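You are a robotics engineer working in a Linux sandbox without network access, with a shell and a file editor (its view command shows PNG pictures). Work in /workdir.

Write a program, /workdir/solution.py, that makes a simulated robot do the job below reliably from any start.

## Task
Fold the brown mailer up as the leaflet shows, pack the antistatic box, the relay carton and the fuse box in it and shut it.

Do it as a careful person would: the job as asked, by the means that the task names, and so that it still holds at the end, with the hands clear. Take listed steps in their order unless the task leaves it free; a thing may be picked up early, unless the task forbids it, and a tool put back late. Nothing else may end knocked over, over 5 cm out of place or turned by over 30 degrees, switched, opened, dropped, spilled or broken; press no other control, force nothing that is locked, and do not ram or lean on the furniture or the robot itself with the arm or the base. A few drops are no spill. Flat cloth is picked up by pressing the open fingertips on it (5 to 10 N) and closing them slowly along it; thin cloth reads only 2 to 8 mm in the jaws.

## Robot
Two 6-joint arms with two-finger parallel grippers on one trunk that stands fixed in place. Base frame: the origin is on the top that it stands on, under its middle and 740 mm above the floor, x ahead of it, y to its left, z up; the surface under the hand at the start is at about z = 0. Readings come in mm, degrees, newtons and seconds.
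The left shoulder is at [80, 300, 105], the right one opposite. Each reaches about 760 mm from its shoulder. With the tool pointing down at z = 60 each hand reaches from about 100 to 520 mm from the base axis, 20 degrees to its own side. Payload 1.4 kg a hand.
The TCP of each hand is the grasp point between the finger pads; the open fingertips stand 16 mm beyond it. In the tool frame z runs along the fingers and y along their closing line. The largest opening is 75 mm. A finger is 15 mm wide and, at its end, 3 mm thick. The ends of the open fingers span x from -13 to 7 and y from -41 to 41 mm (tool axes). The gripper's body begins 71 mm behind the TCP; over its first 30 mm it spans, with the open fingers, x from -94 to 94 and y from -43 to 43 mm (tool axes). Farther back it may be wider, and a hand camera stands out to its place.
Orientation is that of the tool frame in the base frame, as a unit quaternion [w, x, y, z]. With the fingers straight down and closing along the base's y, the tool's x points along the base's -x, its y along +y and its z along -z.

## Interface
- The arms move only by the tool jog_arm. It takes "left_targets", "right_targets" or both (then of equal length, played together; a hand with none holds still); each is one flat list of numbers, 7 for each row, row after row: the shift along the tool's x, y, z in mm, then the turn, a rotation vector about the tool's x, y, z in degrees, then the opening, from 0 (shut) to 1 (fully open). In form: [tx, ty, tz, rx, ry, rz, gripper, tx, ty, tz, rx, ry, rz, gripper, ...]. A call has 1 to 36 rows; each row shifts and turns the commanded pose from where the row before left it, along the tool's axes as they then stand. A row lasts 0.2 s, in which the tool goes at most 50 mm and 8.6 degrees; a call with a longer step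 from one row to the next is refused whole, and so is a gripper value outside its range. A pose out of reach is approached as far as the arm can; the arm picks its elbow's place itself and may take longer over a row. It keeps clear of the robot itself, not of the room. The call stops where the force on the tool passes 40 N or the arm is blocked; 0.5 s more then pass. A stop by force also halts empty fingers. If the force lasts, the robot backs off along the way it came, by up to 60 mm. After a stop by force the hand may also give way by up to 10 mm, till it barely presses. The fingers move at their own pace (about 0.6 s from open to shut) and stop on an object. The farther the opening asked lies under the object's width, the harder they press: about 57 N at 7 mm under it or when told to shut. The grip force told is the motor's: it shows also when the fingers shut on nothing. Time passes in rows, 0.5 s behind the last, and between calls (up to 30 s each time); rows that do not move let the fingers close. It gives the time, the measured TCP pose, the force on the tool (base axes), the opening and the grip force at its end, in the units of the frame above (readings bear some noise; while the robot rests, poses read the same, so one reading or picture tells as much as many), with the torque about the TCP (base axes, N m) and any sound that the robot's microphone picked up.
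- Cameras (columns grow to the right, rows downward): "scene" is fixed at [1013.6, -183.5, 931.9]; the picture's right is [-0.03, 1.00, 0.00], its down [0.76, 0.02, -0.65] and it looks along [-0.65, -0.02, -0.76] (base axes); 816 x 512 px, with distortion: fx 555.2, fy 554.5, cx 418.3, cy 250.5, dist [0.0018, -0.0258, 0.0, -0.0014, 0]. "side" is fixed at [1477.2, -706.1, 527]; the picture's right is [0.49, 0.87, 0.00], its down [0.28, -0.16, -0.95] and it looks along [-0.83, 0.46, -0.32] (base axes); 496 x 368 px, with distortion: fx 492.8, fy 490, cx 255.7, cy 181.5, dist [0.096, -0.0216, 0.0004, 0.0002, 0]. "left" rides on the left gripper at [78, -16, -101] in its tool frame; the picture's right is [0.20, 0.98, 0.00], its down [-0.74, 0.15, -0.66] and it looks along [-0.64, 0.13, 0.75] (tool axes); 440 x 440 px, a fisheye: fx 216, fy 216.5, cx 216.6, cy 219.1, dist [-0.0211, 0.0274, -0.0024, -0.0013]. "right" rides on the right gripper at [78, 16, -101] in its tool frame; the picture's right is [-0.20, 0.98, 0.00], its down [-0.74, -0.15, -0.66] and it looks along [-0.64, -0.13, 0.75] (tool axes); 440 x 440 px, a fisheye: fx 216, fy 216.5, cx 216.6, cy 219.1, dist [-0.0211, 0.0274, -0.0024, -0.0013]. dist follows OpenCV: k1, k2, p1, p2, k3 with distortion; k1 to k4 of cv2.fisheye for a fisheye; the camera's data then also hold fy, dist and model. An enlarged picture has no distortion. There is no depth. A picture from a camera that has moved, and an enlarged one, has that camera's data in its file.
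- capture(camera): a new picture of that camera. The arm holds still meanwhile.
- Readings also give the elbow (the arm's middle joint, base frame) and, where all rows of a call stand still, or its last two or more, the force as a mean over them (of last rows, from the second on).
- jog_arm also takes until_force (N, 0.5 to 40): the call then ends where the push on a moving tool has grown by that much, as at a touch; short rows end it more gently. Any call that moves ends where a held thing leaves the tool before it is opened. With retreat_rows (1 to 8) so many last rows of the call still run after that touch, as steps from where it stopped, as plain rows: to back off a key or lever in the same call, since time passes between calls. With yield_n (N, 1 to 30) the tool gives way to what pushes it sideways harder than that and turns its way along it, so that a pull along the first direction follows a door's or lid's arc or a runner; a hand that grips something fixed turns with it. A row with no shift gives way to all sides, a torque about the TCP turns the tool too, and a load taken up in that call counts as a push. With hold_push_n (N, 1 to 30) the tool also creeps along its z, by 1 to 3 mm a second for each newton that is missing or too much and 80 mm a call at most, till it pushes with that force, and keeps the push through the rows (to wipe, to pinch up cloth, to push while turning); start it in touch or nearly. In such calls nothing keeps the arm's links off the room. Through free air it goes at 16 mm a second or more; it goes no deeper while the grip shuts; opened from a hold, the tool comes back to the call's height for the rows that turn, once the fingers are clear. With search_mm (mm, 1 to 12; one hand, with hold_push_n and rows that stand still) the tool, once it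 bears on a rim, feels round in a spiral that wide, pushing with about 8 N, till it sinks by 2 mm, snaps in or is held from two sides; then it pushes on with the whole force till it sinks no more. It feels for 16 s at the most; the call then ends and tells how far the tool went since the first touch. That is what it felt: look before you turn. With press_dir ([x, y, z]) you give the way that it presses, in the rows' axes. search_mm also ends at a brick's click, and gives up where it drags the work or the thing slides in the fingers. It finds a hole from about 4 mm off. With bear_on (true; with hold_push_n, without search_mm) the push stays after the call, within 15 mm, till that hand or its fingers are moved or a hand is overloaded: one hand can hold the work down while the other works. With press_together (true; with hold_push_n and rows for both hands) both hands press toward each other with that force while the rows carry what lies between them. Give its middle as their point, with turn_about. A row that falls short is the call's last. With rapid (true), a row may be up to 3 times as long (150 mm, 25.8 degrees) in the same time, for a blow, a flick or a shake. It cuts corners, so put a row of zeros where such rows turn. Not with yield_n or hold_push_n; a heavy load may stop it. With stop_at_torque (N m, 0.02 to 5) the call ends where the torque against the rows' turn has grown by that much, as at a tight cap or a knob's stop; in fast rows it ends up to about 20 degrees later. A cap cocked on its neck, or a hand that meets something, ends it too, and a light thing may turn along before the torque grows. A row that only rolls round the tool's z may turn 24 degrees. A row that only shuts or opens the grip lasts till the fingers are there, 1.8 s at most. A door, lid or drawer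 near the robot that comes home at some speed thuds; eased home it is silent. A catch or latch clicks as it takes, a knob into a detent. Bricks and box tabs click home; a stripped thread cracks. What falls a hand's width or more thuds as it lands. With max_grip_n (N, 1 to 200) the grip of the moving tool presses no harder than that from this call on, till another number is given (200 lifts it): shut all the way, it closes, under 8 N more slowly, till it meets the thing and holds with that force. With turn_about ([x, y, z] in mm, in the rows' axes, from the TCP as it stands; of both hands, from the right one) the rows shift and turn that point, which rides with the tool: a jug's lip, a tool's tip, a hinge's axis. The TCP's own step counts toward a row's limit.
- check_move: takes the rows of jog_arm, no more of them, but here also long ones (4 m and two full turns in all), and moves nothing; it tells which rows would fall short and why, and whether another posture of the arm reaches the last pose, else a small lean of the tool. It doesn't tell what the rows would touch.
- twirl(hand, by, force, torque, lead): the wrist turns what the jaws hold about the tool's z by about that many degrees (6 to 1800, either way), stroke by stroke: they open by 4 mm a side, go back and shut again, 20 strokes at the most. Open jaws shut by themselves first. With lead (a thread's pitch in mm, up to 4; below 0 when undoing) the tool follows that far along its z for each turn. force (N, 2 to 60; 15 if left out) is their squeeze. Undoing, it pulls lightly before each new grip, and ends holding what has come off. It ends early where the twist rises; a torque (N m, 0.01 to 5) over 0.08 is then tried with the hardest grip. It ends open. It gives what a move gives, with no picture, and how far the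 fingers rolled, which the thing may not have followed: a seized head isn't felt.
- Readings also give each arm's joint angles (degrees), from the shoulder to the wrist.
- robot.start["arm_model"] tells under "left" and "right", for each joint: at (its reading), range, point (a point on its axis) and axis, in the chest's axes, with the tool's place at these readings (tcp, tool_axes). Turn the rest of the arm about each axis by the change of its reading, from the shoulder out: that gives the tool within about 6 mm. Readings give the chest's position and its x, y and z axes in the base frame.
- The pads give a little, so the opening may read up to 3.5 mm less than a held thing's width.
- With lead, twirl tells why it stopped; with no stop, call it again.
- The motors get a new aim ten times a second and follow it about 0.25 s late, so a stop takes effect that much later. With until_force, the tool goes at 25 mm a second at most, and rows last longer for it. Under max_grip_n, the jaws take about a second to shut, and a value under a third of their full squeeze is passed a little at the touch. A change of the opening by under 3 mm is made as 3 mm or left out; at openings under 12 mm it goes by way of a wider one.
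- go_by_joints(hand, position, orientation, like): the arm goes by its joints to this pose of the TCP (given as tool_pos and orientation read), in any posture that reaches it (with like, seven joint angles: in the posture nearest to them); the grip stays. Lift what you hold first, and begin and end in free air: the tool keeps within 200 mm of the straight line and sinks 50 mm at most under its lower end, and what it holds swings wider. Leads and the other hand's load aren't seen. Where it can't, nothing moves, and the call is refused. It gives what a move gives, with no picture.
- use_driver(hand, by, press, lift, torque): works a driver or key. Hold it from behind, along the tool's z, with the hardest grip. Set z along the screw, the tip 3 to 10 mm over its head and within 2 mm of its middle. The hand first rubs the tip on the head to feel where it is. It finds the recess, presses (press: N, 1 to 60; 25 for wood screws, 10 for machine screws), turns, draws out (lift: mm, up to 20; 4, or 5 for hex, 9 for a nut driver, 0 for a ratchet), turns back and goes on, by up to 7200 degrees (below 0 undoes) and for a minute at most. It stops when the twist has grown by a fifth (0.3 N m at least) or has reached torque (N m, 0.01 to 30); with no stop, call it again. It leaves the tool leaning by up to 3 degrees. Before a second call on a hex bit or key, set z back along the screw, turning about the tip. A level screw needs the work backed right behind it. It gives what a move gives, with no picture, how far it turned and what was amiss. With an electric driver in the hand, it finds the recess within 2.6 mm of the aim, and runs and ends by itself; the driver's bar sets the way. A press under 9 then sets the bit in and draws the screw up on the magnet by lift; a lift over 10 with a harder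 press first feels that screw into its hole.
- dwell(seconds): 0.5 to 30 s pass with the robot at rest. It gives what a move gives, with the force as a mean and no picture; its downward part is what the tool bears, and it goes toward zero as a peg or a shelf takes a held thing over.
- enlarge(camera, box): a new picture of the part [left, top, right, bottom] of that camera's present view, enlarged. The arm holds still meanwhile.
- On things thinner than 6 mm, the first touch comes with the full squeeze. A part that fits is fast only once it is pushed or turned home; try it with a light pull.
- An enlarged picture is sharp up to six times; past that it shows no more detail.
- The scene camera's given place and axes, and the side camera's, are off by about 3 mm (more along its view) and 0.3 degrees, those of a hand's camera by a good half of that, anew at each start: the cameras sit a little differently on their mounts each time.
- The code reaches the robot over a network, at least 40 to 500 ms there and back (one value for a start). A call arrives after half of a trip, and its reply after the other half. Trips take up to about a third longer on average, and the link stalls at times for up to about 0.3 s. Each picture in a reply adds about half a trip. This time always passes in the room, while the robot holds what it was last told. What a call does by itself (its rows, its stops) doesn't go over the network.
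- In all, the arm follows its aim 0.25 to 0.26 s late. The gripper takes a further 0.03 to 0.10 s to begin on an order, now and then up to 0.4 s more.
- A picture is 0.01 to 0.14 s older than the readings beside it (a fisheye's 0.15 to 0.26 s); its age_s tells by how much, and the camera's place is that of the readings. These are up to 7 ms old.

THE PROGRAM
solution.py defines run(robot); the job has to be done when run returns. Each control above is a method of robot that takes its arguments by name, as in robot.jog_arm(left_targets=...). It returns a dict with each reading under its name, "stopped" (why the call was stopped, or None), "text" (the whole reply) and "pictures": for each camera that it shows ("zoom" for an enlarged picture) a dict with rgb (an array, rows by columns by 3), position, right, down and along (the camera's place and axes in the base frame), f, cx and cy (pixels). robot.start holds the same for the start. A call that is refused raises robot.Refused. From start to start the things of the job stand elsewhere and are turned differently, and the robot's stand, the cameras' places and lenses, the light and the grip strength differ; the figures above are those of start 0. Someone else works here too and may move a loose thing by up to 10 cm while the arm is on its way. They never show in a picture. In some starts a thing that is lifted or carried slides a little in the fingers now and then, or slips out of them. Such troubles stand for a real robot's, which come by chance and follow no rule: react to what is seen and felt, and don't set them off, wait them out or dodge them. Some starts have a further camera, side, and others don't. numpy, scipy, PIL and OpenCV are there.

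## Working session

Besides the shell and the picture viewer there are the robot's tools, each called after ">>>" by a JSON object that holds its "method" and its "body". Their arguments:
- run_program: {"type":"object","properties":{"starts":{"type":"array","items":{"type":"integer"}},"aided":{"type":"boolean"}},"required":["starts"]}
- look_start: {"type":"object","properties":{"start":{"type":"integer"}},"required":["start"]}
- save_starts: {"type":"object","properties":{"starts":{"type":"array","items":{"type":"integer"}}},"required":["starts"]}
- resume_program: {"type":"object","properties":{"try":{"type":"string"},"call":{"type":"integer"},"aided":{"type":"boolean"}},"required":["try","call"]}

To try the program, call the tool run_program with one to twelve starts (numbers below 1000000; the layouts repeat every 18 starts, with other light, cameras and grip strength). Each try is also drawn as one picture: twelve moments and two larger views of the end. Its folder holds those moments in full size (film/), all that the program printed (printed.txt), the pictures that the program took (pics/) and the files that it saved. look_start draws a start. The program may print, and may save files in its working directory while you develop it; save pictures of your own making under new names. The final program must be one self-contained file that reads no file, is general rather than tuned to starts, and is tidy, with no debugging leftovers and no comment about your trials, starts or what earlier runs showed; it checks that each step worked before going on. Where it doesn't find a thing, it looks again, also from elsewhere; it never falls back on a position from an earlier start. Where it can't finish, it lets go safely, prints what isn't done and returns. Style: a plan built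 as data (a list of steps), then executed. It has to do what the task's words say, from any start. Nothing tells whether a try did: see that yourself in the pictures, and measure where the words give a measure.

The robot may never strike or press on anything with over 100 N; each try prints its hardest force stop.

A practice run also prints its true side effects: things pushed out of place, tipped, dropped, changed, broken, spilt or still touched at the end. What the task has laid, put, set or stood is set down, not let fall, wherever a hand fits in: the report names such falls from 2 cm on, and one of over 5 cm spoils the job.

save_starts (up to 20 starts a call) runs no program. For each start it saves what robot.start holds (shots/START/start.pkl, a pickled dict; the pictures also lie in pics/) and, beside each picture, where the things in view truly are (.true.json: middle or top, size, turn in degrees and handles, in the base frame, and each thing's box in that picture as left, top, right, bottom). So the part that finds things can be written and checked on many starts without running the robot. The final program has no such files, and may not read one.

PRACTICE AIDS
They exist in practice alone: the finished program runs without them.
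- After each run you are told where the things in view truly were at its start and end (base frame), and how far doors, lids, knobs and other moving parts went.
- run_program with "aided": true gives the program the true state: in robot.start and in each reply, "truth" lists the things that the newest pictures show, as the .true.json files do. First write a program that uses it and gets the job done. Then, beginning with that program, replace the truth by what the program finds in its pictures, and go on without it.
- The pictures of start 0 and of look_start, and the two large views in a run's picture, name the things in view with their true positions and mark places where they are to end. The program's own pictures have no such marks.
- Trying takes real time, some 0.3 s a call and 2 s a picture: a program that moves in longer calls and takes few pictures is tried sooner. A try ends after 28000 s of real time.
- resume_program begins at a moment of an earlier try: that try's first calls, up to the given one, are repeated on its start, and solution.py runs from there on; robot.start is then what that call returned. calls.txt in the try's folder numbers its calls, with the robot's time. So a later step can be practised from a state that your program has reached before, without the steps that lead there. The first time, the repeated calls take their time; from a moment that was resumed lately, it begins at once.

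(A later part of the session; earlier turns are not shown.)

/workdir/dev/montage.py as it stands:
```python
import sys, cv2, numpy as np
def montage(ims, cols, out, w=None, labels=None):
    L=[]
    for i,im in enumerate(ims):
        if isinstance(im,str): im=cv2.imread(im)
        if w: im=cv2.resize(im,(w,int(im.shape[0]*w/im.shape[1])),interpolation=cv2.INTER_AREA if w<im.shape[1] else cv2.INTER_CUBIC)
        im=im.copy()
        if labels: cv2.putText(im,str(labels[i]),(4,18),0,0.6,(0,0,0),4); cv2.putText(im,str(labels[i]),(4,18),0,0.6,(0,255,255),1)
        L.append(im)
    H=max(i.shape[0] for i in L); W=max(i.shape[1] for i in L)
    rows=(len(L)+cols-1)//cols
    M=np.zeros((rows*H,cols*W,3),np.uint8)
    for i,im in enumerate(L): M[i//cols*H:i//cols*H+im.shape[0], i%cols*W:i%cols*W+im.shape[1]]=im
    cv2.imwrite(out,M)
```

```bash
cd /workdir; ls -R runs/002_start0 | head -60; python3 -c "
import sys,glob; sys.path.insert(0,'dev')
from montage import *
f=sorted(glob.glob('runs/002_start0/pics/*zoom*.png')); print(f)
montage(f[1:5],2,'out/m1.png')
montage(f[5:7],2,'out/m2.png')
"
```

```text
runs/002_start0:
calls.txt
film
film.png
pics
printed.txt
solution.py

runs/002_start0/film:
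00_0s.png
01_0s.png
02_0s.png
03_0s.png
04_0s.png
05_0s.png
06_1s.png
07_1s.png
08_1s.png
09_1s.png
10_1s.png
11_1s.png

runs/002_start0/pics:
000_left.json
000_left.png
000_right.json
000_right.png
000_scene.json
000_scene.png
000_side.json
000_side.png
001_zoom.json
001_zoom.png
002_zoom.json
002_zoom.png
003_zoom.json
003_zoom.png
004_zoom.json
004_zoom.png
005_zoom.json
005_zoom.png
006_zoom.json
006_zoom.png
007_zoom.json
007_zoom.png
['runs/002_start0/pics/001_zoom.png', 'runs/002_start0/pics/002_zoom.png', 'runs/002_start0/pics/003_zoom.png', 'runs/002_start0/pics/004_zoom.png', 'runs/002_start0/pics/005_zoom.png', 'runs/002_start0/pics/006_zoom.png', 'runs/002_start0/pics/007_zoom.png']
```

View /workdir/out/m1.png

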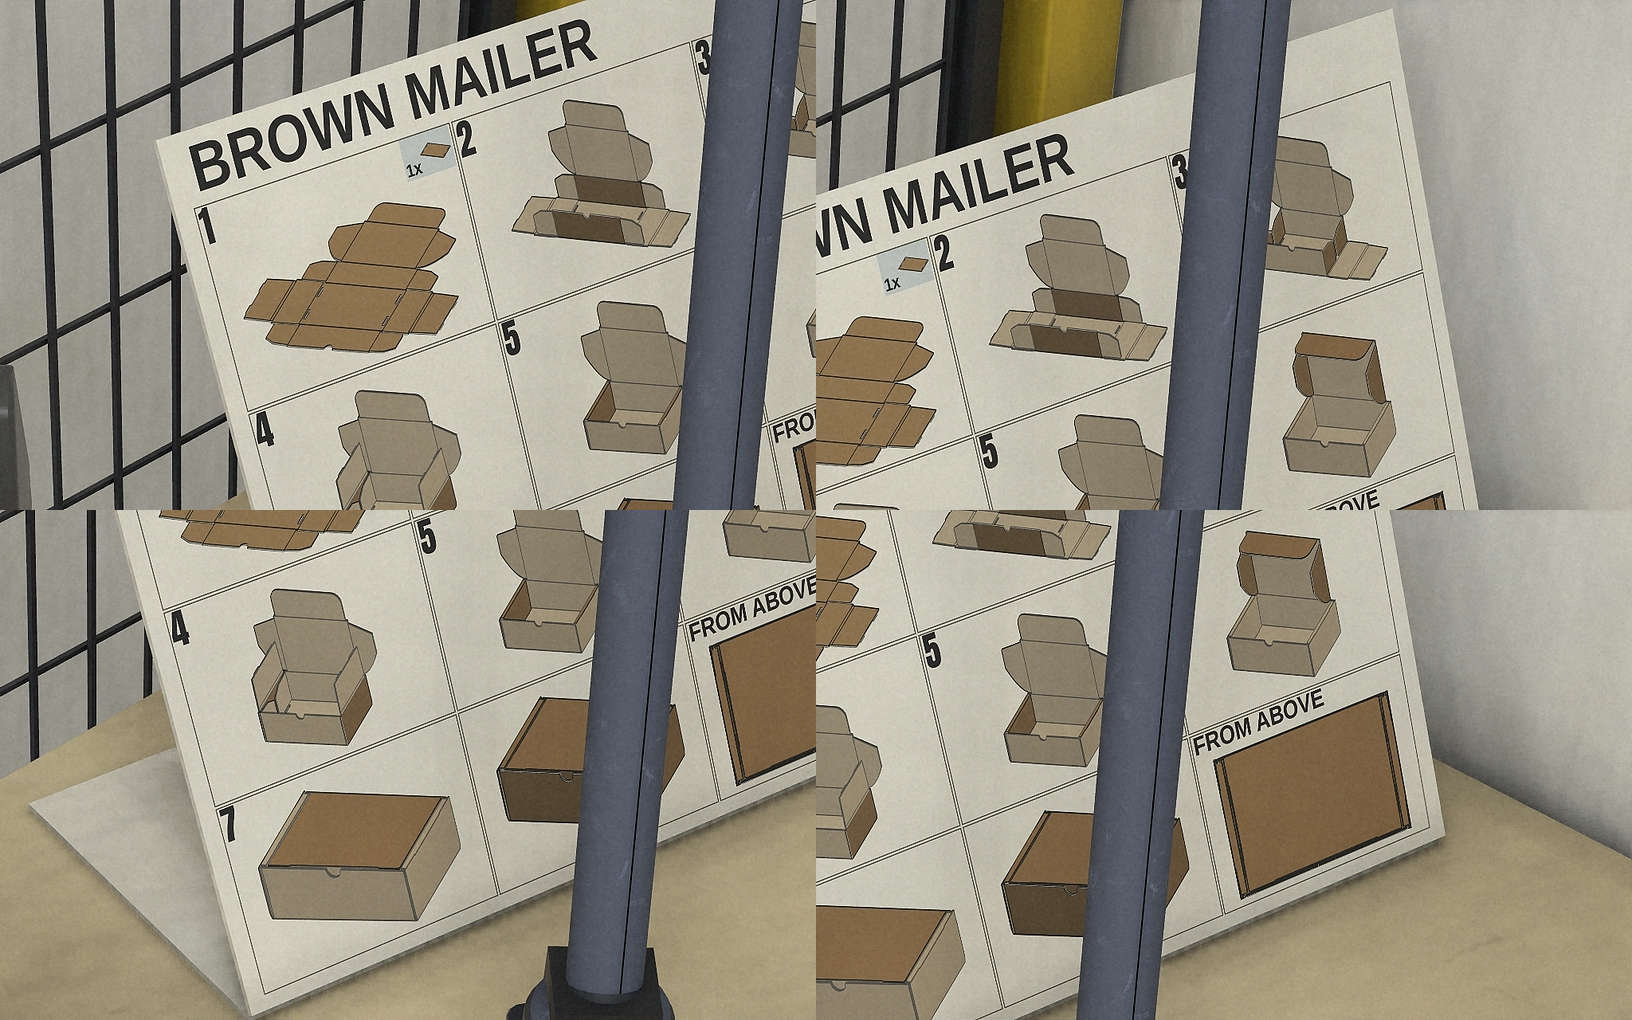

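View /workdir/out/m2.png

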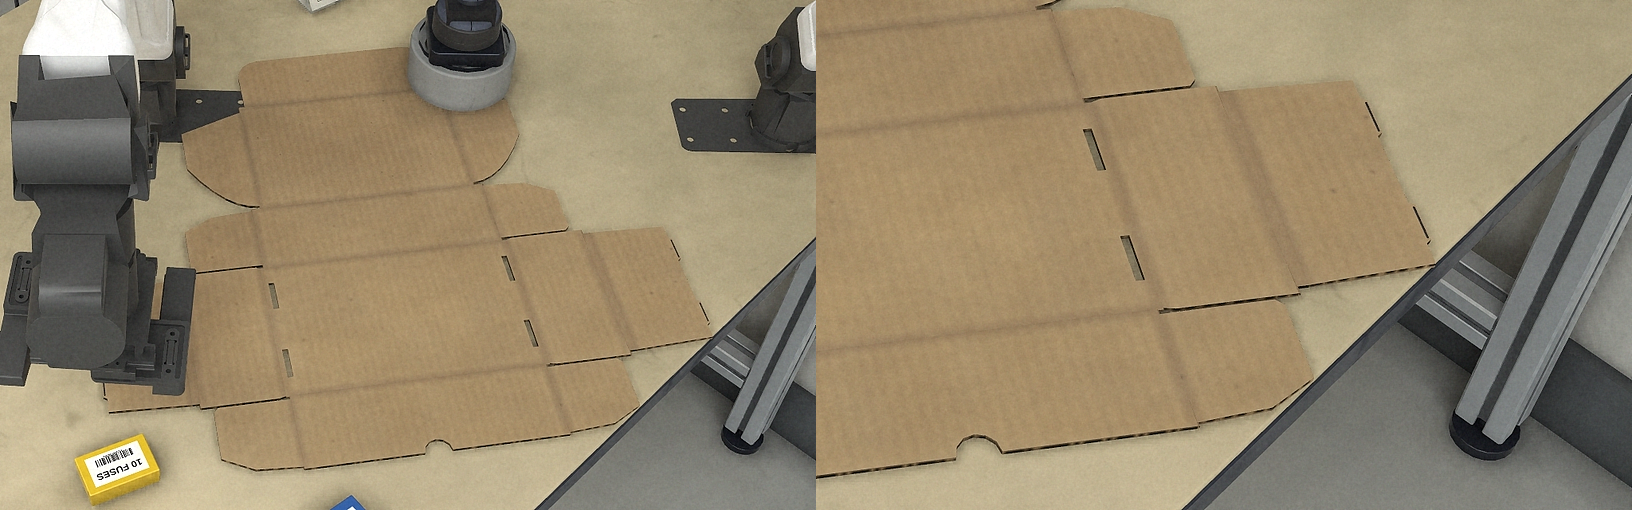

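```bash
cd /workdir; cat > dev/geo0.py <<'E'
import json, glob, numpy as np, collections
acc=collections.defaultdict(lambda: collections.defaultdict(list))
for i in range(18):
    T={}
    for f in glob.glob(f'shots/{i}/pics/*.true.json'):
        for t in json.load(open(f))['things']: T[t['name']]=t
    m=T['brown mailer']; c=np.array(m['centre'])
    # yaw from pivots
    a=np.radians(m['yaw'])
    if 'brown mailer left inner wall' in T and 'brown mailer right inner wall' in T:
        d=np.array(T['brown mailer right inner wall']['centre'])-T['brown mailer left inner wall']['centre']; a=np.arctan2(d[1],d[0])
    R=np.array([[np.cos(a),-np.sin(a),0],[np.sin(a),np.cos(a),0],[0,0,1]])
    for n,t in T.items():
        if n.startswith('brown'):
            for k in ('centre','pivot','top'):
                if k in t: acc[n][k].append(R.T@(np.array(t[k])-c))
            if 'handles' in t: acc[n]['h'].append(R.T@(np.array(t['handles'][0])-c))
            if 'axis' in t: acc[n]['axis'].append(R.T@np.array(t['axis']))
            if 'shut_open' in t: acc[n]['so'].append(t['shut_open'])
        elif n not in('antistatic box','relay carton','fuse box'): print(i,t)
for n,d in acc.items():
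    print(n,{k:(np.round(np.mean(v,0),1).tolist(),len(v),round(float(np.std(v,0).max()),1)) for k,v in d.items()})
E
python3 dev/geo0.py; for i in $(seq 0 17); do ls shots/$i/pics | grep -c side; done | tr '\n' ' '; cat runs/002_start0/calls.txt
```

```text
brown mailer {'centre': ([0.0, 0.0, 0.0], 18, 0.0)}
brown mailer inside {'top': ([-0.1, 4.0, 1.0], 18, 0.5)}
brown mailer left inner wall {'centre': ([-216.7, -0.1, 0.0], 12, 0.6), 'pivot': ([-183.0, -0.1, 0.0], 12, 0.5), 'h': ([-242.4, -0.1, 0.0], 12, 0.6), 'axis': ([-0.0, 1.0, 0.0], 12, 0.0), 'so': ([90.0, 0.0], 12, 0.0)}
brown mailer left wall top {'centre': ([-179.8, -0.0, 0.0], 17, 0.7), 'pivot': ([-176.3, -0.2, 0.0], 17, 0.7), 'axis': ([0.0, 1.0, 0.0], 17, 0.0), 'so': ([90.0, 0.0], 17, 0.0)}
brown mailer left front ear {'centre': ([-135.0, -99.3, 0.0], 17, 0.6), 'pivot': ([-104.8, -101.3, 0.0], 17, 0.5), 'h': ([-159.4, -95.3, 0.0], 17, 0.6), 'axis': ([0.0, 1.0, 0.0], 17, 0.0), 'so': ([90.0, 0.0], 17, 0.0)}
brown mailer left outer wall {'centre': ([-142.4, -0.1, 0.0], 18, 0.5), 'pivot': ([-108.5, -0.0, 0.0], 18, 0.6), 'axis': ([-0.0, 1.0, 0.0], 18, 0.0), 'so': ([90.0, 0.0], 18, 0.0)}
brown mailer left back ear {'centre': ([-135.3, 98.9, 0.0], 13, 0.6), 'pivot': ([-105.2, 100.9, 0.0], 13, 0.5), 'h': ([-159.5, 95.0, 0.0], 13, 0.6), 'axis': ([-0.0, 1.0, 0.0], 13, 0.0), 'so': ([90.0, 0.0], 13, 0.0)}
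brown mailer right inner wall {'centre': ([216.7, 0.2, 0.0], 15, 0.6), 'pivot': ([183.0, 0.2, 0.0], 15, 0.6), 'h': ([242.4, 0.2, 0.0], 15, 0.8), 'axis': ([-0.0, -1.0, 0.0], 15, 0.0), 'so': ([90.0, 0.0], 15, 0.0)}
brown mailer right front ear {'centre': ([134.8, -99.1, 0.0], 17, 0.5), 'pivot': ([104.8, -101.3, 0.0], 17, 0.6), 'h': ([159.5, -95.1, 0.0], 17, 0.6), 'axis': ([-0.0, -1.0, 0.0], 17, 0.0), 'so': ([90.0, 0.0], 17, 0.0)}
brown mailer right wall top {'centre': ([179.8, 0.0, 0.0], 16, 0.7), 'pivot': ([176.3, 0.1, 0.0], 16, 0.6), 'axis': ([-0.0, -1.0, 0.0], 16, 0.0), 'so': ([90.0, 0.0], 16, 0.0)}
brown mailer front wall {'centre': ([0.2, -100.3, 0.0], 18, 0.5), 'pivot': ([0.1, -66.6, 0.0], 18, 0.4), 'axis': ([-1.0, -0.0, 0.0], 18, 0.0), 'so': ([90.0, 0.0], 18, 0.0)}
brown mailer right outer wall {'centre': ([142.4, 0.1, 0.0], 17, 0.5), 'pivot': ([108.2, 0.0, 0.0], 17, 0.5), 'axis': ([-0.0, -1.0, 0.0], 17, 0.0), 'so': ([90.0, 0.0], 17, 0.0)}
brown mailer left lid wing {'centre': ([-122.9, 200.2, 0.0], 7, 0.6), 'pivot': ([-97.0, 197.6, 0.0], 7, 0.5), 'h': ([-148.3, 214.1, 0.0], 7, 0.7), 'axis': ([-0.0, 1.0, 0.0], 7, 0.0), 'so': ([90.0, 0.0], 7, 0.0)}
brown mailer back wall {'centre': ([-0.0, 100.6, 0.0], 12, 0.6), 'pivot': ([-0.2, 66.6, 0.0], 12, 0.6), 'axis': ([1.0, 0.0, 0.0], 12, 0.0), 'so': ([90.0, 0.0], 12, 0.0)}
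brown mailer right back ear {'centre': ([134.9, 99.3, 0.0], 11, 0.6), 'pivot': ([104.9, 101.4, 0.0], 11, 0.5), 'h': ([159.4, 95.3, 0.0], 11, 0.8), 'axis': ([0.0, -1.0, 0.0], 11, 0.0), 'so': ([90.0, 0.0], 11, 0.0)}
brown mailer right lid wing {'centre': ([121.9, 201.2, 0.0], 2, 1.6), 'pivot': ([96.3, 198.2, 0.0], 2, 1.4), 'h': ([147.5, 214.5, 0.0], 2, 1.5), 'axis': ([-0.0, -1.0, 0.0], 2, 0.0), 'so': ([90.0, 0.0], 2, 0.0)}
brown mailer lid {'centre': ([-0.3, 199.4, 0.0], 4, 1.4), 'pivot': ([-0.6, 134.6, 0.0], 4, 0.7), 'axis': ([1.0, 0.0, 0.0], 4, 0.0), 'so': ([90.0, 0.0], 4, 0.0)}
brown mailer tuck flap {'centre': ([-0.6, 294.6, 0.0], 2, 0.6), 'pivot': ([-0.7, 263.8, 0.0], 2, 0.6), 'h': ([-1.2, 317.2, 0.0], 2, 1.1), 'axis': ([1.0, 0.0, 0.0], 2, 0.0), 'so': ([90.0, 0.0], 2, 0.0)}
3 3 3 3 3 3 3 3 3 3 3 3 3 3 3 3 3 3 1 0.1 s enlarge
2 0.2 s enlarge
3 0.4 s enlarge
4 0.5 s enlarge
5 0.7 s enlarge
6 0.8 s enlarge
7 0.9 s enlarge
```

View /workdir/runs/002_start0/film.png

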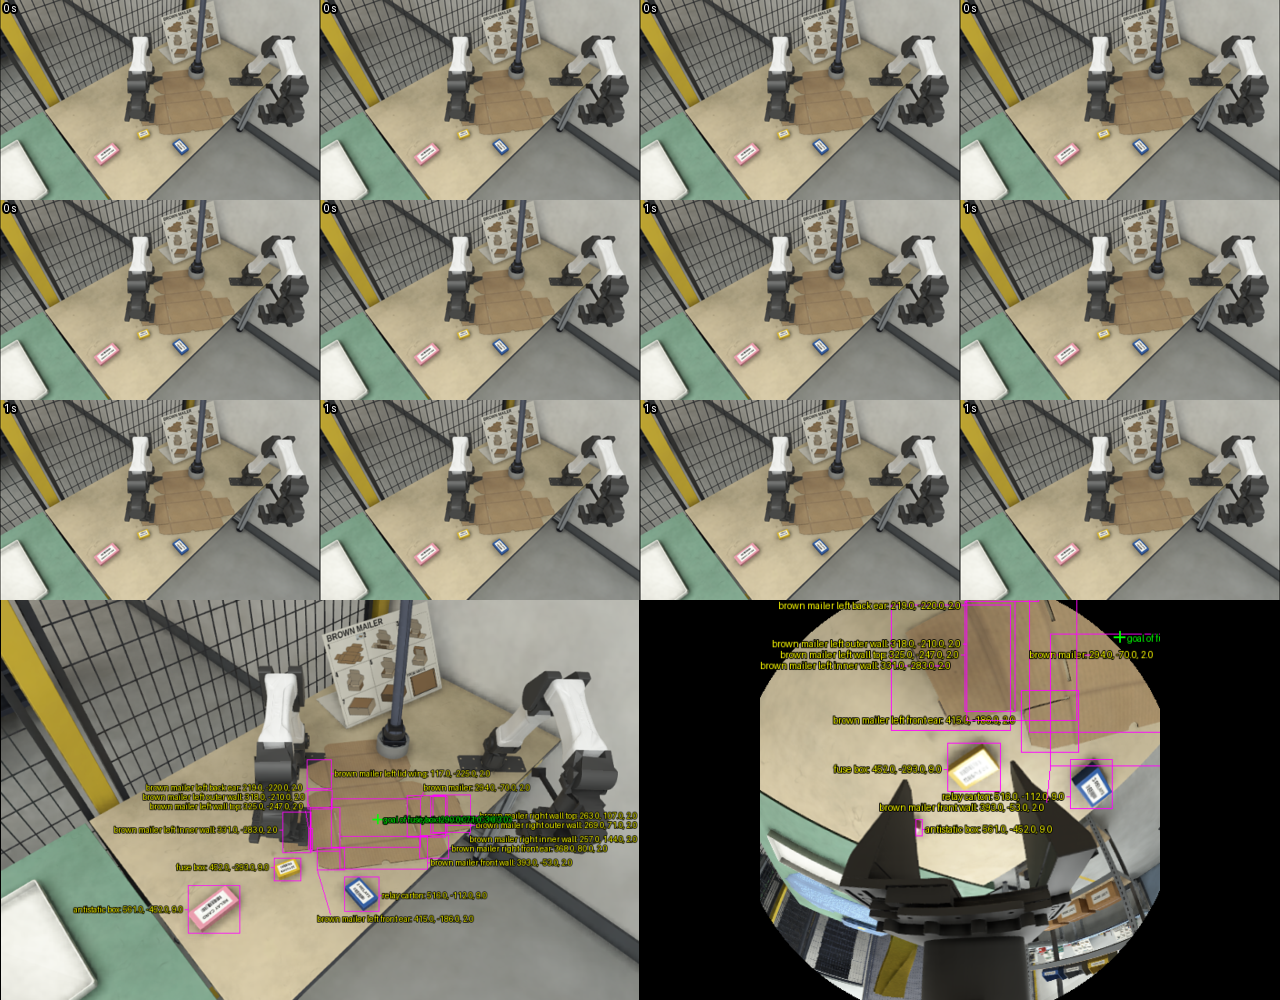

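```bash
cd /workdir; cat > dev/cam.py <<'E'
import numpy as np, cv2, json
def load(path):
    p=json.load(open(path.replace('.png','.json')))
    for k in('position','right','down','along','dist'):
        if k in p: p[k]=np.array(p[k],float)
    p['rgb']=cv2.imread(path)[:,:,::-1].copy()
    return p
def project(p,P):
    P=np.asarray(P,float); d=P-p['position']
    x=d@p['right']; y=d@p['down']; z=d@p['along']
    fy=p.get('fy',p['f']); m=p.get('model')
    if m=='fisheye':
        r=np.hypot(x,y)+1e-12; t=np.arctan2(r,z); k=p['dist']
        td=t*(1+k[0]*t**2+k[1]*t**4+k[2]*t**6+k[3]*t**8); u=x/r*td; v=y/r*td
    else:
        u=x/z; v=y/z
        if m=='radial':
            k=p['dist']; r2=u*u+v*v; g=1+k[0]*r2+k[1]*r2**2+k[4]*r2**3
            u,v=u*g+2*k[2]*u*v+k[3]*(r2+2*u*u), v*g+k[2]*(r2+2*v*v)+2*k[3]*u*v
    return np.stack([p['f']*u+p['cx'],fy*v+p['cy']],-1)
def rect(p,o,ex,ey,xr,yr,s):
    xs=np.arange(xr[0],xr[1],1/s); ys=np.arange(yr[1],yr[0],-1/s)
    X,Y=np.meshgrid(xs,ys); P=np.asarray(o)+X[...,None]*np.asarray(ex)+Y[...,None]*np.asarray(ey)
    uv=project(p,P).astype(np.float32)
    return cv2.remap(p['rgb'],uv[...,0],uv[...,1],cv2.INTER_CUBIC)
def grid(im,xr,yr,s,step=50,col=(0,255,255)):
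    im=im.copy(); o=im.copy()
    for x in range(int(np.ceil(xr[0]/step))*step,int(xr[1]),step):
        u=int(round((x-xr[0])*s)); cv2.line(o,(u,0),(u,im.shape[0]),col,1); cv2.putText(im,str(x),(u+2,10),0,0.35,col,1); cv2.putText(o,str(x),(u+2,10),0,0.35,col,1)
    for y in range(int(np.ceil(yr[0]/step))*step,int(yr[1]),step):
        v=int(round((yr[1]-y)*s)); cv2.line(o,(0,v),(im.shape[1],v),col,1); cv2.putText(im,str(y),(0,v-2),0,0.35,col,1); cv2.putText(o,str(y),(0,v-2),0,0.35,col,1)
    return cv2.addWeighted(im,0.7,o,0.3,0)
E
python3 -c "
import sys; sys.path.insert(0,'dev')
from cam import *; from montage import *
p=load('runs/002_start0/pics/006_zoom.png'); a=np.radians(99.9)
xr=(-270,270); yr=(-150,340)
im=rect(p,[294,-70,3],[np.cos(a),np.sin(a),0],[-np.sin(a),np.cos(a),0],xr,yr,2.5)
cv2.imwrite('out/m1.png',grid(im,xr,yr,2.5,20)[:,:,::-1])
L=[]
for i in range(18):
    p=load(f'shots/{i}/pics/000_scene.png'); xr=(-650,650); yr=(-300,850)
    im=rect(p,[0,0,0],[0,-1,0],[1,0,0],xr,yr,0.3); L.append(grid(im,xr,yr,0.3,100)[:,:,::-1])
montage(L,5,'out/m2.png',labels=range(18))
"
```

```text
(no output)
```

View /workdir/out/m1.png

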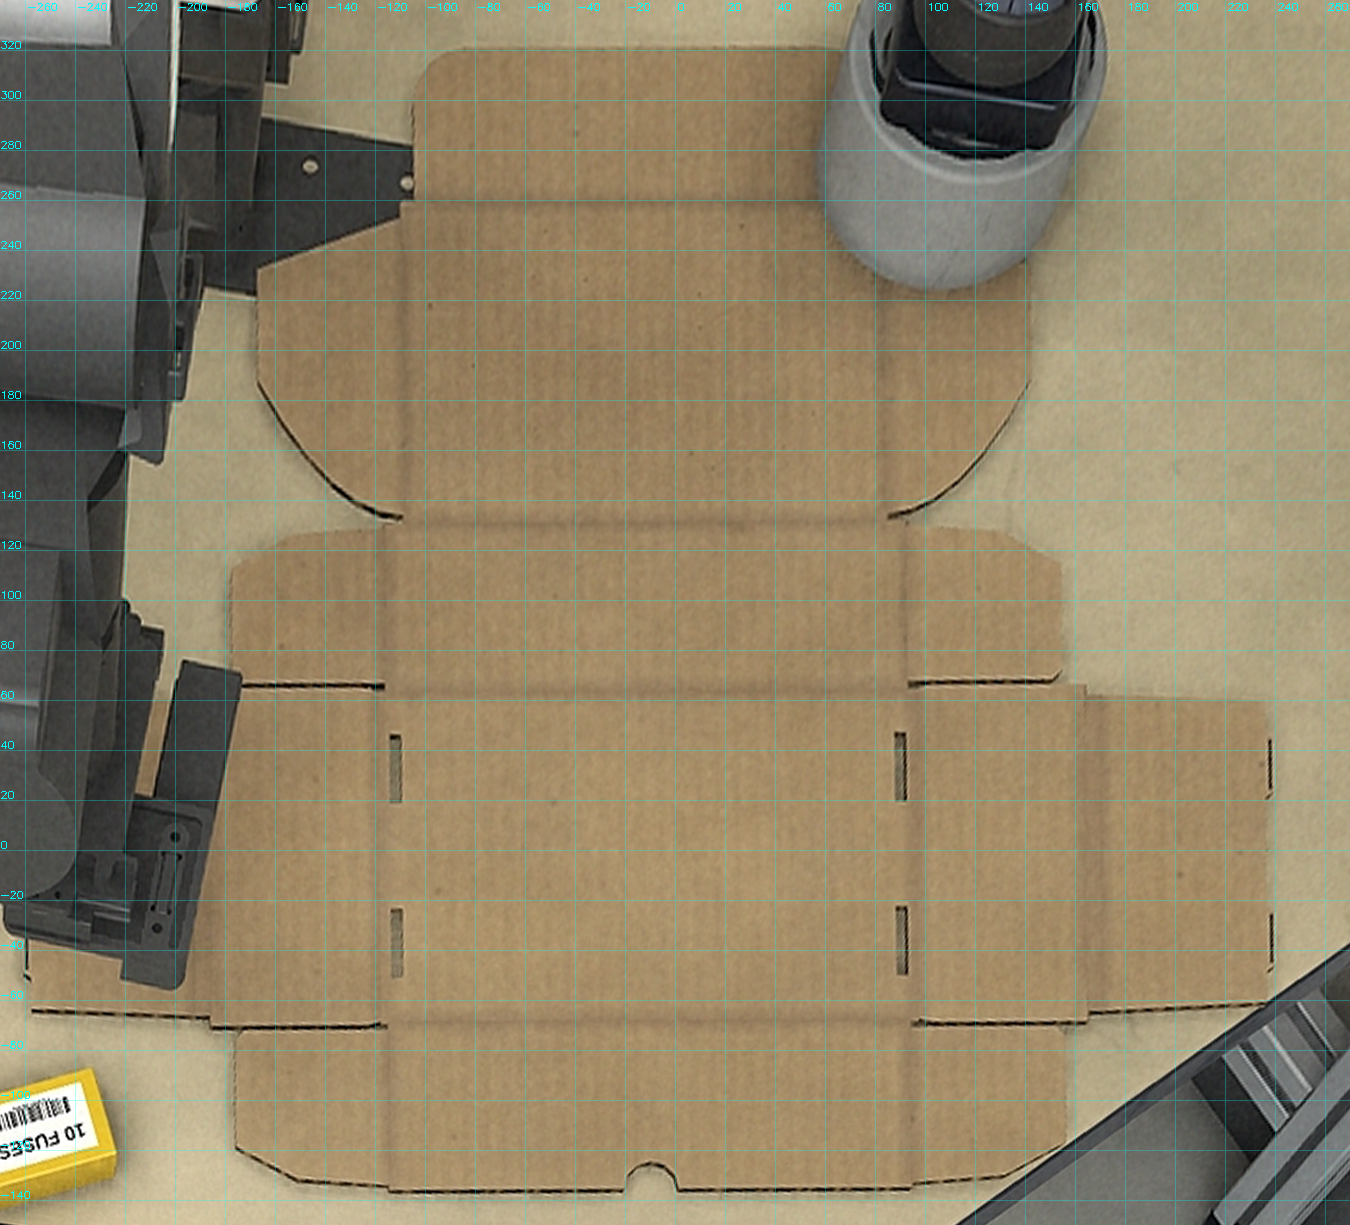

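View /workdir/out/m2.png

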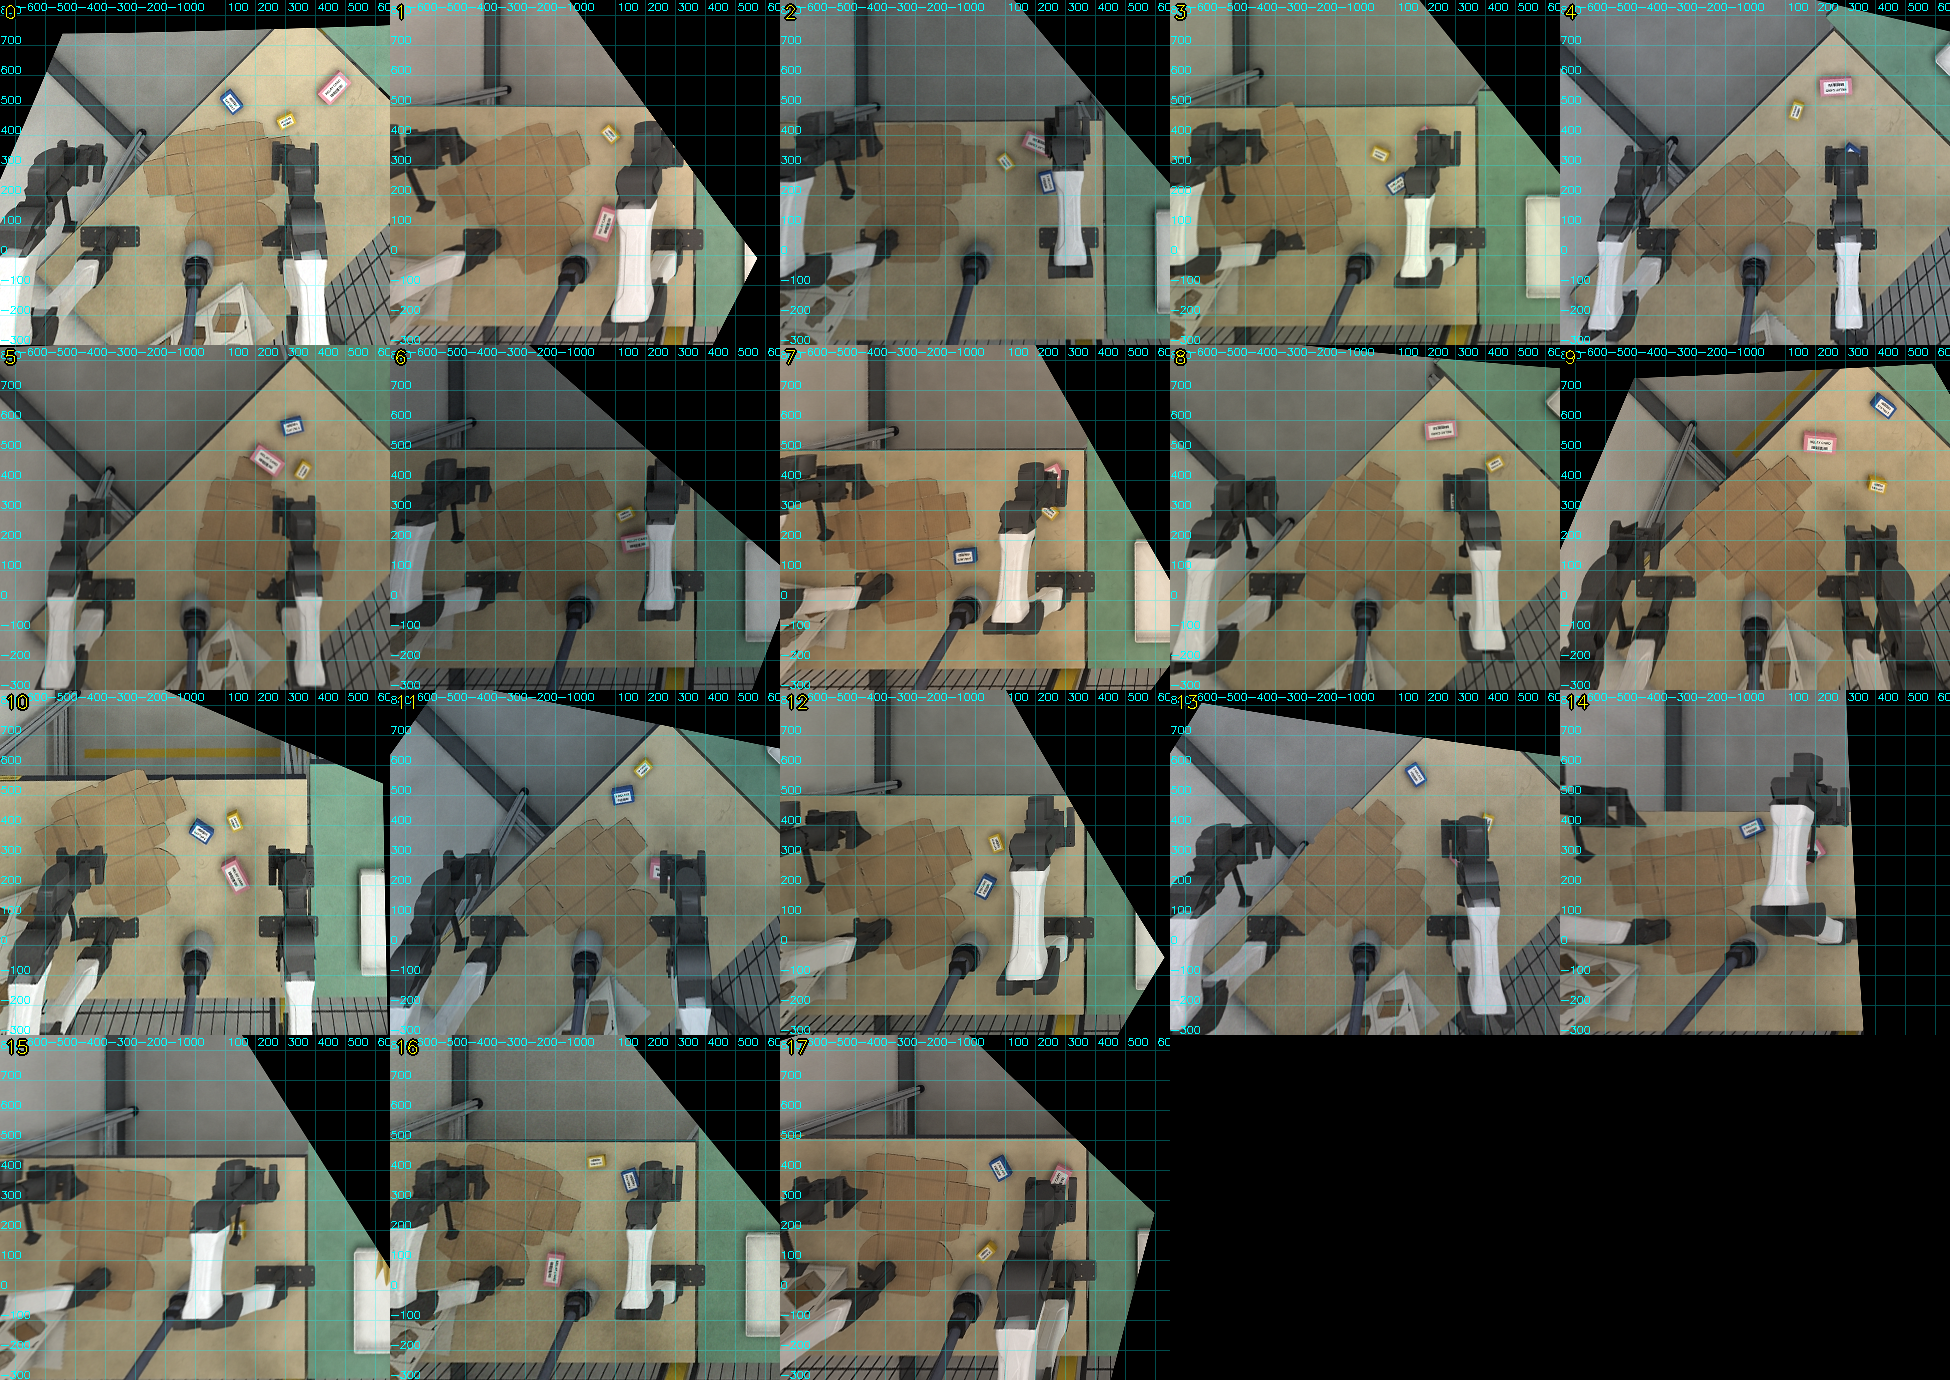

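```bash
cd /workdir; pip list 2>/dev/null | head -50; which gcc g++ cc; cat > solution.py <<'E'
import numpy as np, os, sys, time
from scipy.spatial.transform import Rotation as Ro
def show(r,tag):
    print(tag,'t',r['t'],r['stopped'],list(r['pictures']) if 'pictures' in r else None)
    for h in('left','right'):
        print('  ',h,r[h+'_tool_pos'],r[h+'_orientation'],r[h+'_wrist_force'],r[h+'_opening'],r[h+'_joint angles'])
def run(robot):
    print(os.getcwd(),os.listdir('.'),sys.path[:3], [a for a in dir(robot) if a[0]!='_'])
    z=[0,0,0,0,0,0,1]
    t0=time.time()
    r=robot.jog_arm(right_targets=z*2); show(r,'still'); print(r['text']); print(r.keys()); print(time.time()-t0)
    for i in range(2):
        r=robot.jog_arm(right_targets=z*2); show(r,'still')
    r=robot.jog_arm(right_targets=[0,0,-25,0,0,0,1]*2); show(r,'up50')
    r=robot.jog_arm(right_targets=z*2); show(r,'still')
    r=robot.jog_arm(right_targets=[0,0,25,0,0,0,1]*2); show(r,'down50')
    r=robot.jog_arm(right_targets=[0,0,-25,0,0,0,1]*2); show(r,'up50')
    r=robot.jog_arm(right_targets=[0,0,25,0,0,0,1]*2); show(r,'down50')
    for i in range(5):
        r=robot.jog_arm(right_targets=[0,2,0,0,0,0,1]); show(r,'y2')
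    for i in range(5):
        r=robot.jog_arm(right_targets=[0,0,-2,0,0,0,1]); show(r,'up2')
    print(time.time()-t0)
    r=robot.jog_arm(right_targets=[0,40,0,0,0,0,1]*4,left_targets=[0,-40,0,0,0,0,0]*4); show(r,'in')
    r=robot.jog_arm(right_targets=[0,0,0,0,-8,0,1]*4,left_targets=[0,0,0,0,0,0,0]*4); show(r,'in')
    r=robot.capture(camera='scene'); print(r['text']); print(r.keys())
    r=robot.capture(camera='side')
    r=robot.capture(camera='left')
    r=robot.capture(camera='right')
    r=robot.enlarge(camera='side',box=[150,100,350,250])
    r=robot.enlarge(camera='scene',box=[350,180,650,370])
    r=robot.enlarge(camera='left',box=[120,120,320,320]); print(r['text']); print({k:(v if k!='rgb' else v.shape) for k,v in r["pictures"]["zoom"].items()})
    r=robot.check_move(right_targets=[0,0,-900,0,0,0,1]); print(r)
    print(time.time()-t0)
E
```

```text
which: no gcc in (/usr/local/sbin:/usr/local/bin:/usr/sbin:/usr/bin:/sbin:/bin)
which: no g++ in (/usr/local/sbin:/usr/local/bin:/usr/sbin:/usr/bin:/sbin:/bin)
which: no cc in (/usr/local/sbin:/usr/local/bin:/usr/sbin:/usr/bin:/sbin:/bin)
```

>>> {"method": "run_program", "body": {"starts": [0]}}

```text
start 0: the program ran to its end; ended at 20 s after 28 calls; force stops 0; side effects: none; picture: runs/003_start0/film.png
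truly, at the start (base frame, mm): brown mailer middle [294.0, -70.0, 2.0], turned 100.0 degrees; antistatic box middle [561.0, -452.0, 9.0], turned -44.0 degrees; brown mailer inside top [290.0, -71.0, 3.0], turned 100.0 degrees; relay carton middle [516.0, -112.0, 9.0], turned 39.0 degrees; fuse box middle [452.0, -293.0, 9.0], turned -65.0 degrees; brown mailer left inner wall middle [331.0, -283.0, 2.0], turned to 0.0 degrees (shut 90.0, open 0.0); brown mailer left wall top middle [325.0, -247.0, 2.0], turned to 0.0 degrees (shut 90.0, open 0.0); brown mailer left front ear middle [415.0, -186.0, 2.0], turned to -0.0 degrees (shut 90.0, open 0.0); brown mailer left outer wall middle [318.0, -210.0, 2.0], turned to 0.0 degrees (shut 90.0, open 0.0); brown mailer left back ear middle [219.0, -220.0, 2.0], turned to 0.0 degrees (shut 90.0, open 0.0); brown mailer right inner wall middle [257.0, 144.0, 2.0], turned to 0.0 degrees (shut 90.0, open 0.0); brown mailer right front ear middle [368.0, 80.0, 2.0], turned to -0.0 degrees (shut 90.0, open 0.0); brown mailer right wall top middle [263.0, 107.0, 2.0], turned to 0.0 degrees (shut 90.0, open 0.0); brown mailer front wall middle [393.0, -53.0, 2.0], turned to 0.0 degrees (shut 90.0, open 0.0); brown mailer right outer wall middle [269.0, 71.0, 2.0], turned to 0.0 degrees (shut 90.0, open 0.0); brown mailer left lid wing middle [117.0, -225.0, 2.0], turned to 0.0 degrees (shut 90.0, open 0.0)
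truly, at the end (base frame, mm): brown mailer middle [294.0, -70.0, 2.0], turned 100.0 degrees; antistatic box middle [561.0, -452.0, 9.0], turned -44.0 degrees; brown mailer inside top [290.0, -71.0, 3.0], turned 100.0 degrees; relay carton middle [516.0, -112.0, 9.0], turned 39.0 degrees; fuse box middle [452.0, -293.0, 9.0], turned -65.0 degrees; brown mailer left front ear middle [415.0, -186.0, 2.0], turned to -0.0 degrees (shut 90.0, open 0.0); brown mailer front wall middle [393.0, -53.0, 2.0], turned to 0.0 degrees (shut 90.0, open 0.0); brown mailer right front ear middle [368.0, 80.0, 2.0], turned to -0.0 degrees (shut 90.0, open 0.0); brown mailer left outer wall middle [318.0, -210.0, 2.0], turned to 0.0 degrees (shut 90.0, open 0.0); brown mailer left wall top middle [325.0, -247.0, 2.0], turned to 0.0 degrees (shut 90.0, open 0.0); brown mailer right wall top middle [263.0, 107.0, 2.0], turned to 0.0 degrees (shut 90.0, open 0.0); brown mailer right inner wall middle [257.0, 144.0, 2.0], turned to 0.0 degrees (shut 90.0, open 0.0); brown mailer right outer wall middle [269.0, 71.0, 2.0], turned to 0.0 degrees (shut 90.0, open 0.0); brown mailer left inner wall middle [331.0, -283.0, 2.0], turned to 0.0 degrees (shut 90.0, open 0.0); brown mailer left back ear middle [219.0, -220.0, 2.0], turned to 0.0 degrees (shut 90.0, open 0.0); brown mailer back wall middle [195.0, -87.0, 2.0], turned to -0.0 degrees (shut 90.0, open 0.0)
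truly, parts that move: brown mailer left inner wall turns from 90 (shut) to 0 (open) degrees: 0 at the start, 0 to 0 on the way, 0 at the end; brown mailer left wall top turns from 90 (shut) to 0 (open) degrees: 0 at the start, 0 to 0 on the way, 0 at the end; brown mailer left front ear turns from 90 (shut) to 0 (open) degrees: -0 at the start, -0 to -0 on the way, -0 at the end; brown mailer left outer wall turns from 90 (shut) to 0 (open) degrees: 0 at the start, 0 to 0 on the way, 0 at the end; brown mailer left back ear turns from 90 (shut) to 0 (open) degrees: 0 at the start, 0 to 0 on the way, 0 at the end; brown mailer right inner wall turns from 90 (shut) to 0 (open) degrees: 0 at the start, 0 to 0 on the way, 0 at the end; brown mailer right front ear turns from 90 (shut) to 0 (open) degrees: -0 at the start, -0 to -0 on the way, -0 at the end; brown mailer right wall top turns from 90 (shut) to 0 (open) degrees: 0 at the start, 0 to 0 on the way, 0 at the end
9.2, 89.6, 0.4]
   right [396.6, -287.6, 92.5] [-0.018, -0.001, 1.0, 0.003] [-1.6, -0.2, -0.7] 75.1 [1.7, 26.4, 0.0, 79.7, 75.9, 89.6, 1.6]
up2 t 13.7 None []
   left [397.5, 296.0, 112.7] [-0.009, 0.0, 1.0, -0.004] [0.3, 0.3, 0.4] 75.1 [0.5, 25.5, 0.0, 76.3, 79.2, 89.6, 0.4]
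   right [396.5, -287.5, 94.2] [-0.018, -0.001, 1.0, 0.003] [-0.4, -0.3, -0.8] 75.1 [1.7, 26.4, 0.0, 79.3, 76.3, 89.6, 1.6]
up2 t 14.5 None []
   left [397.5, 296.0, 112.7] [-0.009, 0.0, 1.0, -0.004] [-0.1, -0.2, 0.4] 75.1 [0.5, 25.5, 0.0, 76.3, 79.2, 89.6, 0.4]
   right [396.9, -287.4, 95.9] [-0.018, -0.001, 1.0, 0.003] [0.2, 0.2, 0.1] 75.1 [1.7, 26.4, 0.0, 78.9, 76.7, 89.6, 1.6]
up2 t 15.3 None []
   left [397.4, 296.0, 112.7] [-0.009, 0.0, 1.0, -0.004] [-0.2, -0.5, -0.1] 75.1 [0.5, 25.5, 0.0, 76.3, 79.2, 89.6, 0.4]
   right [396.9, -287.5, 97.7] [-0.018, -0.001, 1.0, 0.003] [0.2, -0.3, -1.4] 75.1 [1.7, 26.4, 0.0, 78.5, 77.2, 89.6, 1.6]
up2 t 16.1 None []
   left [397.4, 296.0, 112.7] [-0.009, 0.0, 1.0, -0.004] [0.2, -0.4, 0.3] 75.1 [0.5, 25.5, 0.0, 76.3, 79.2, 89.6, 0.4]
   right [396.7, -287.4, 99.5] [-0.018, -0.001, 1.0, 0.003] [-1.1, 0.2, -0.8] 75.1 [1.7, 26.4, 0.0, 78.1, 77.6, 89.6, 1.6]
18.892547607421875
in t 17.5 None []
   left [397.2, 136.1, 113.9] [-0.006, 0.002, 1.0, -0.005] [-4.0, 1.3, -2.8] 0.0 [22.9, 33.6, 0.0, 63.7, 83.2, 89.1, 22.8]
   right [395.6, -128.8, 105.5] [-0.012, -0.001, 1.0, 0.003] [-5.1, -3.2, -2.0] 75.1 [23.9, 34.7, 0.0, 64.0, 82.5, 89.1, 23.8]
in t 18.9 None []
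   left [397.7, 136.1, 114.0] [-0.005, 0.002, 1.0, -0.006] [-2.4, 0.7, -0.4] 0.0 [22.9, 33.5, 0.0, 63.7, 83.0, 89.1, 22.7]
   right [397.3, -126.6, 103.9] [0.26, 0.0, 0.966, 0.006] [4.1, 2.0, 2.0] 75.1 [30.4, 7.5, 0.0, 103.3, 42.3, 104.2, 27.0]
taken
dict_keys(['stopped', 'text', 'taken', 'pictures'])
1.86 times; it has an f, cx and cy of its own
{'position': array([321.2, 121.5, 216.5]), 'right': array([-0.2004,  0.9796, -0.0114]), 'down': array([0.7459, 0.1601, 0.6465]), 'along': array([ 0.6352,  0.121 , -0.7628]), 'f': 401.6, 'cx': 211.0, 'cy': 217.5, 'age_s': 0.196, 'rgb': (440, 440, 3)}
{'stopped': None, 'text': 'right hand would fall short: row 1 (row 1: joint 4 at its end (1 is at the shoulder); short by 694.0 mm and 0.0 degrees; no clear posture reaches the last pose from here)', 'right hand would fall short': 'row 1 (row 1: joint 4 at its end (1 is at the shoulder); short by 694.0 mm and 0.0 degrees; no clear posture reaches the last pose from here)', 'pictures': {}}
31.857985019683838
```

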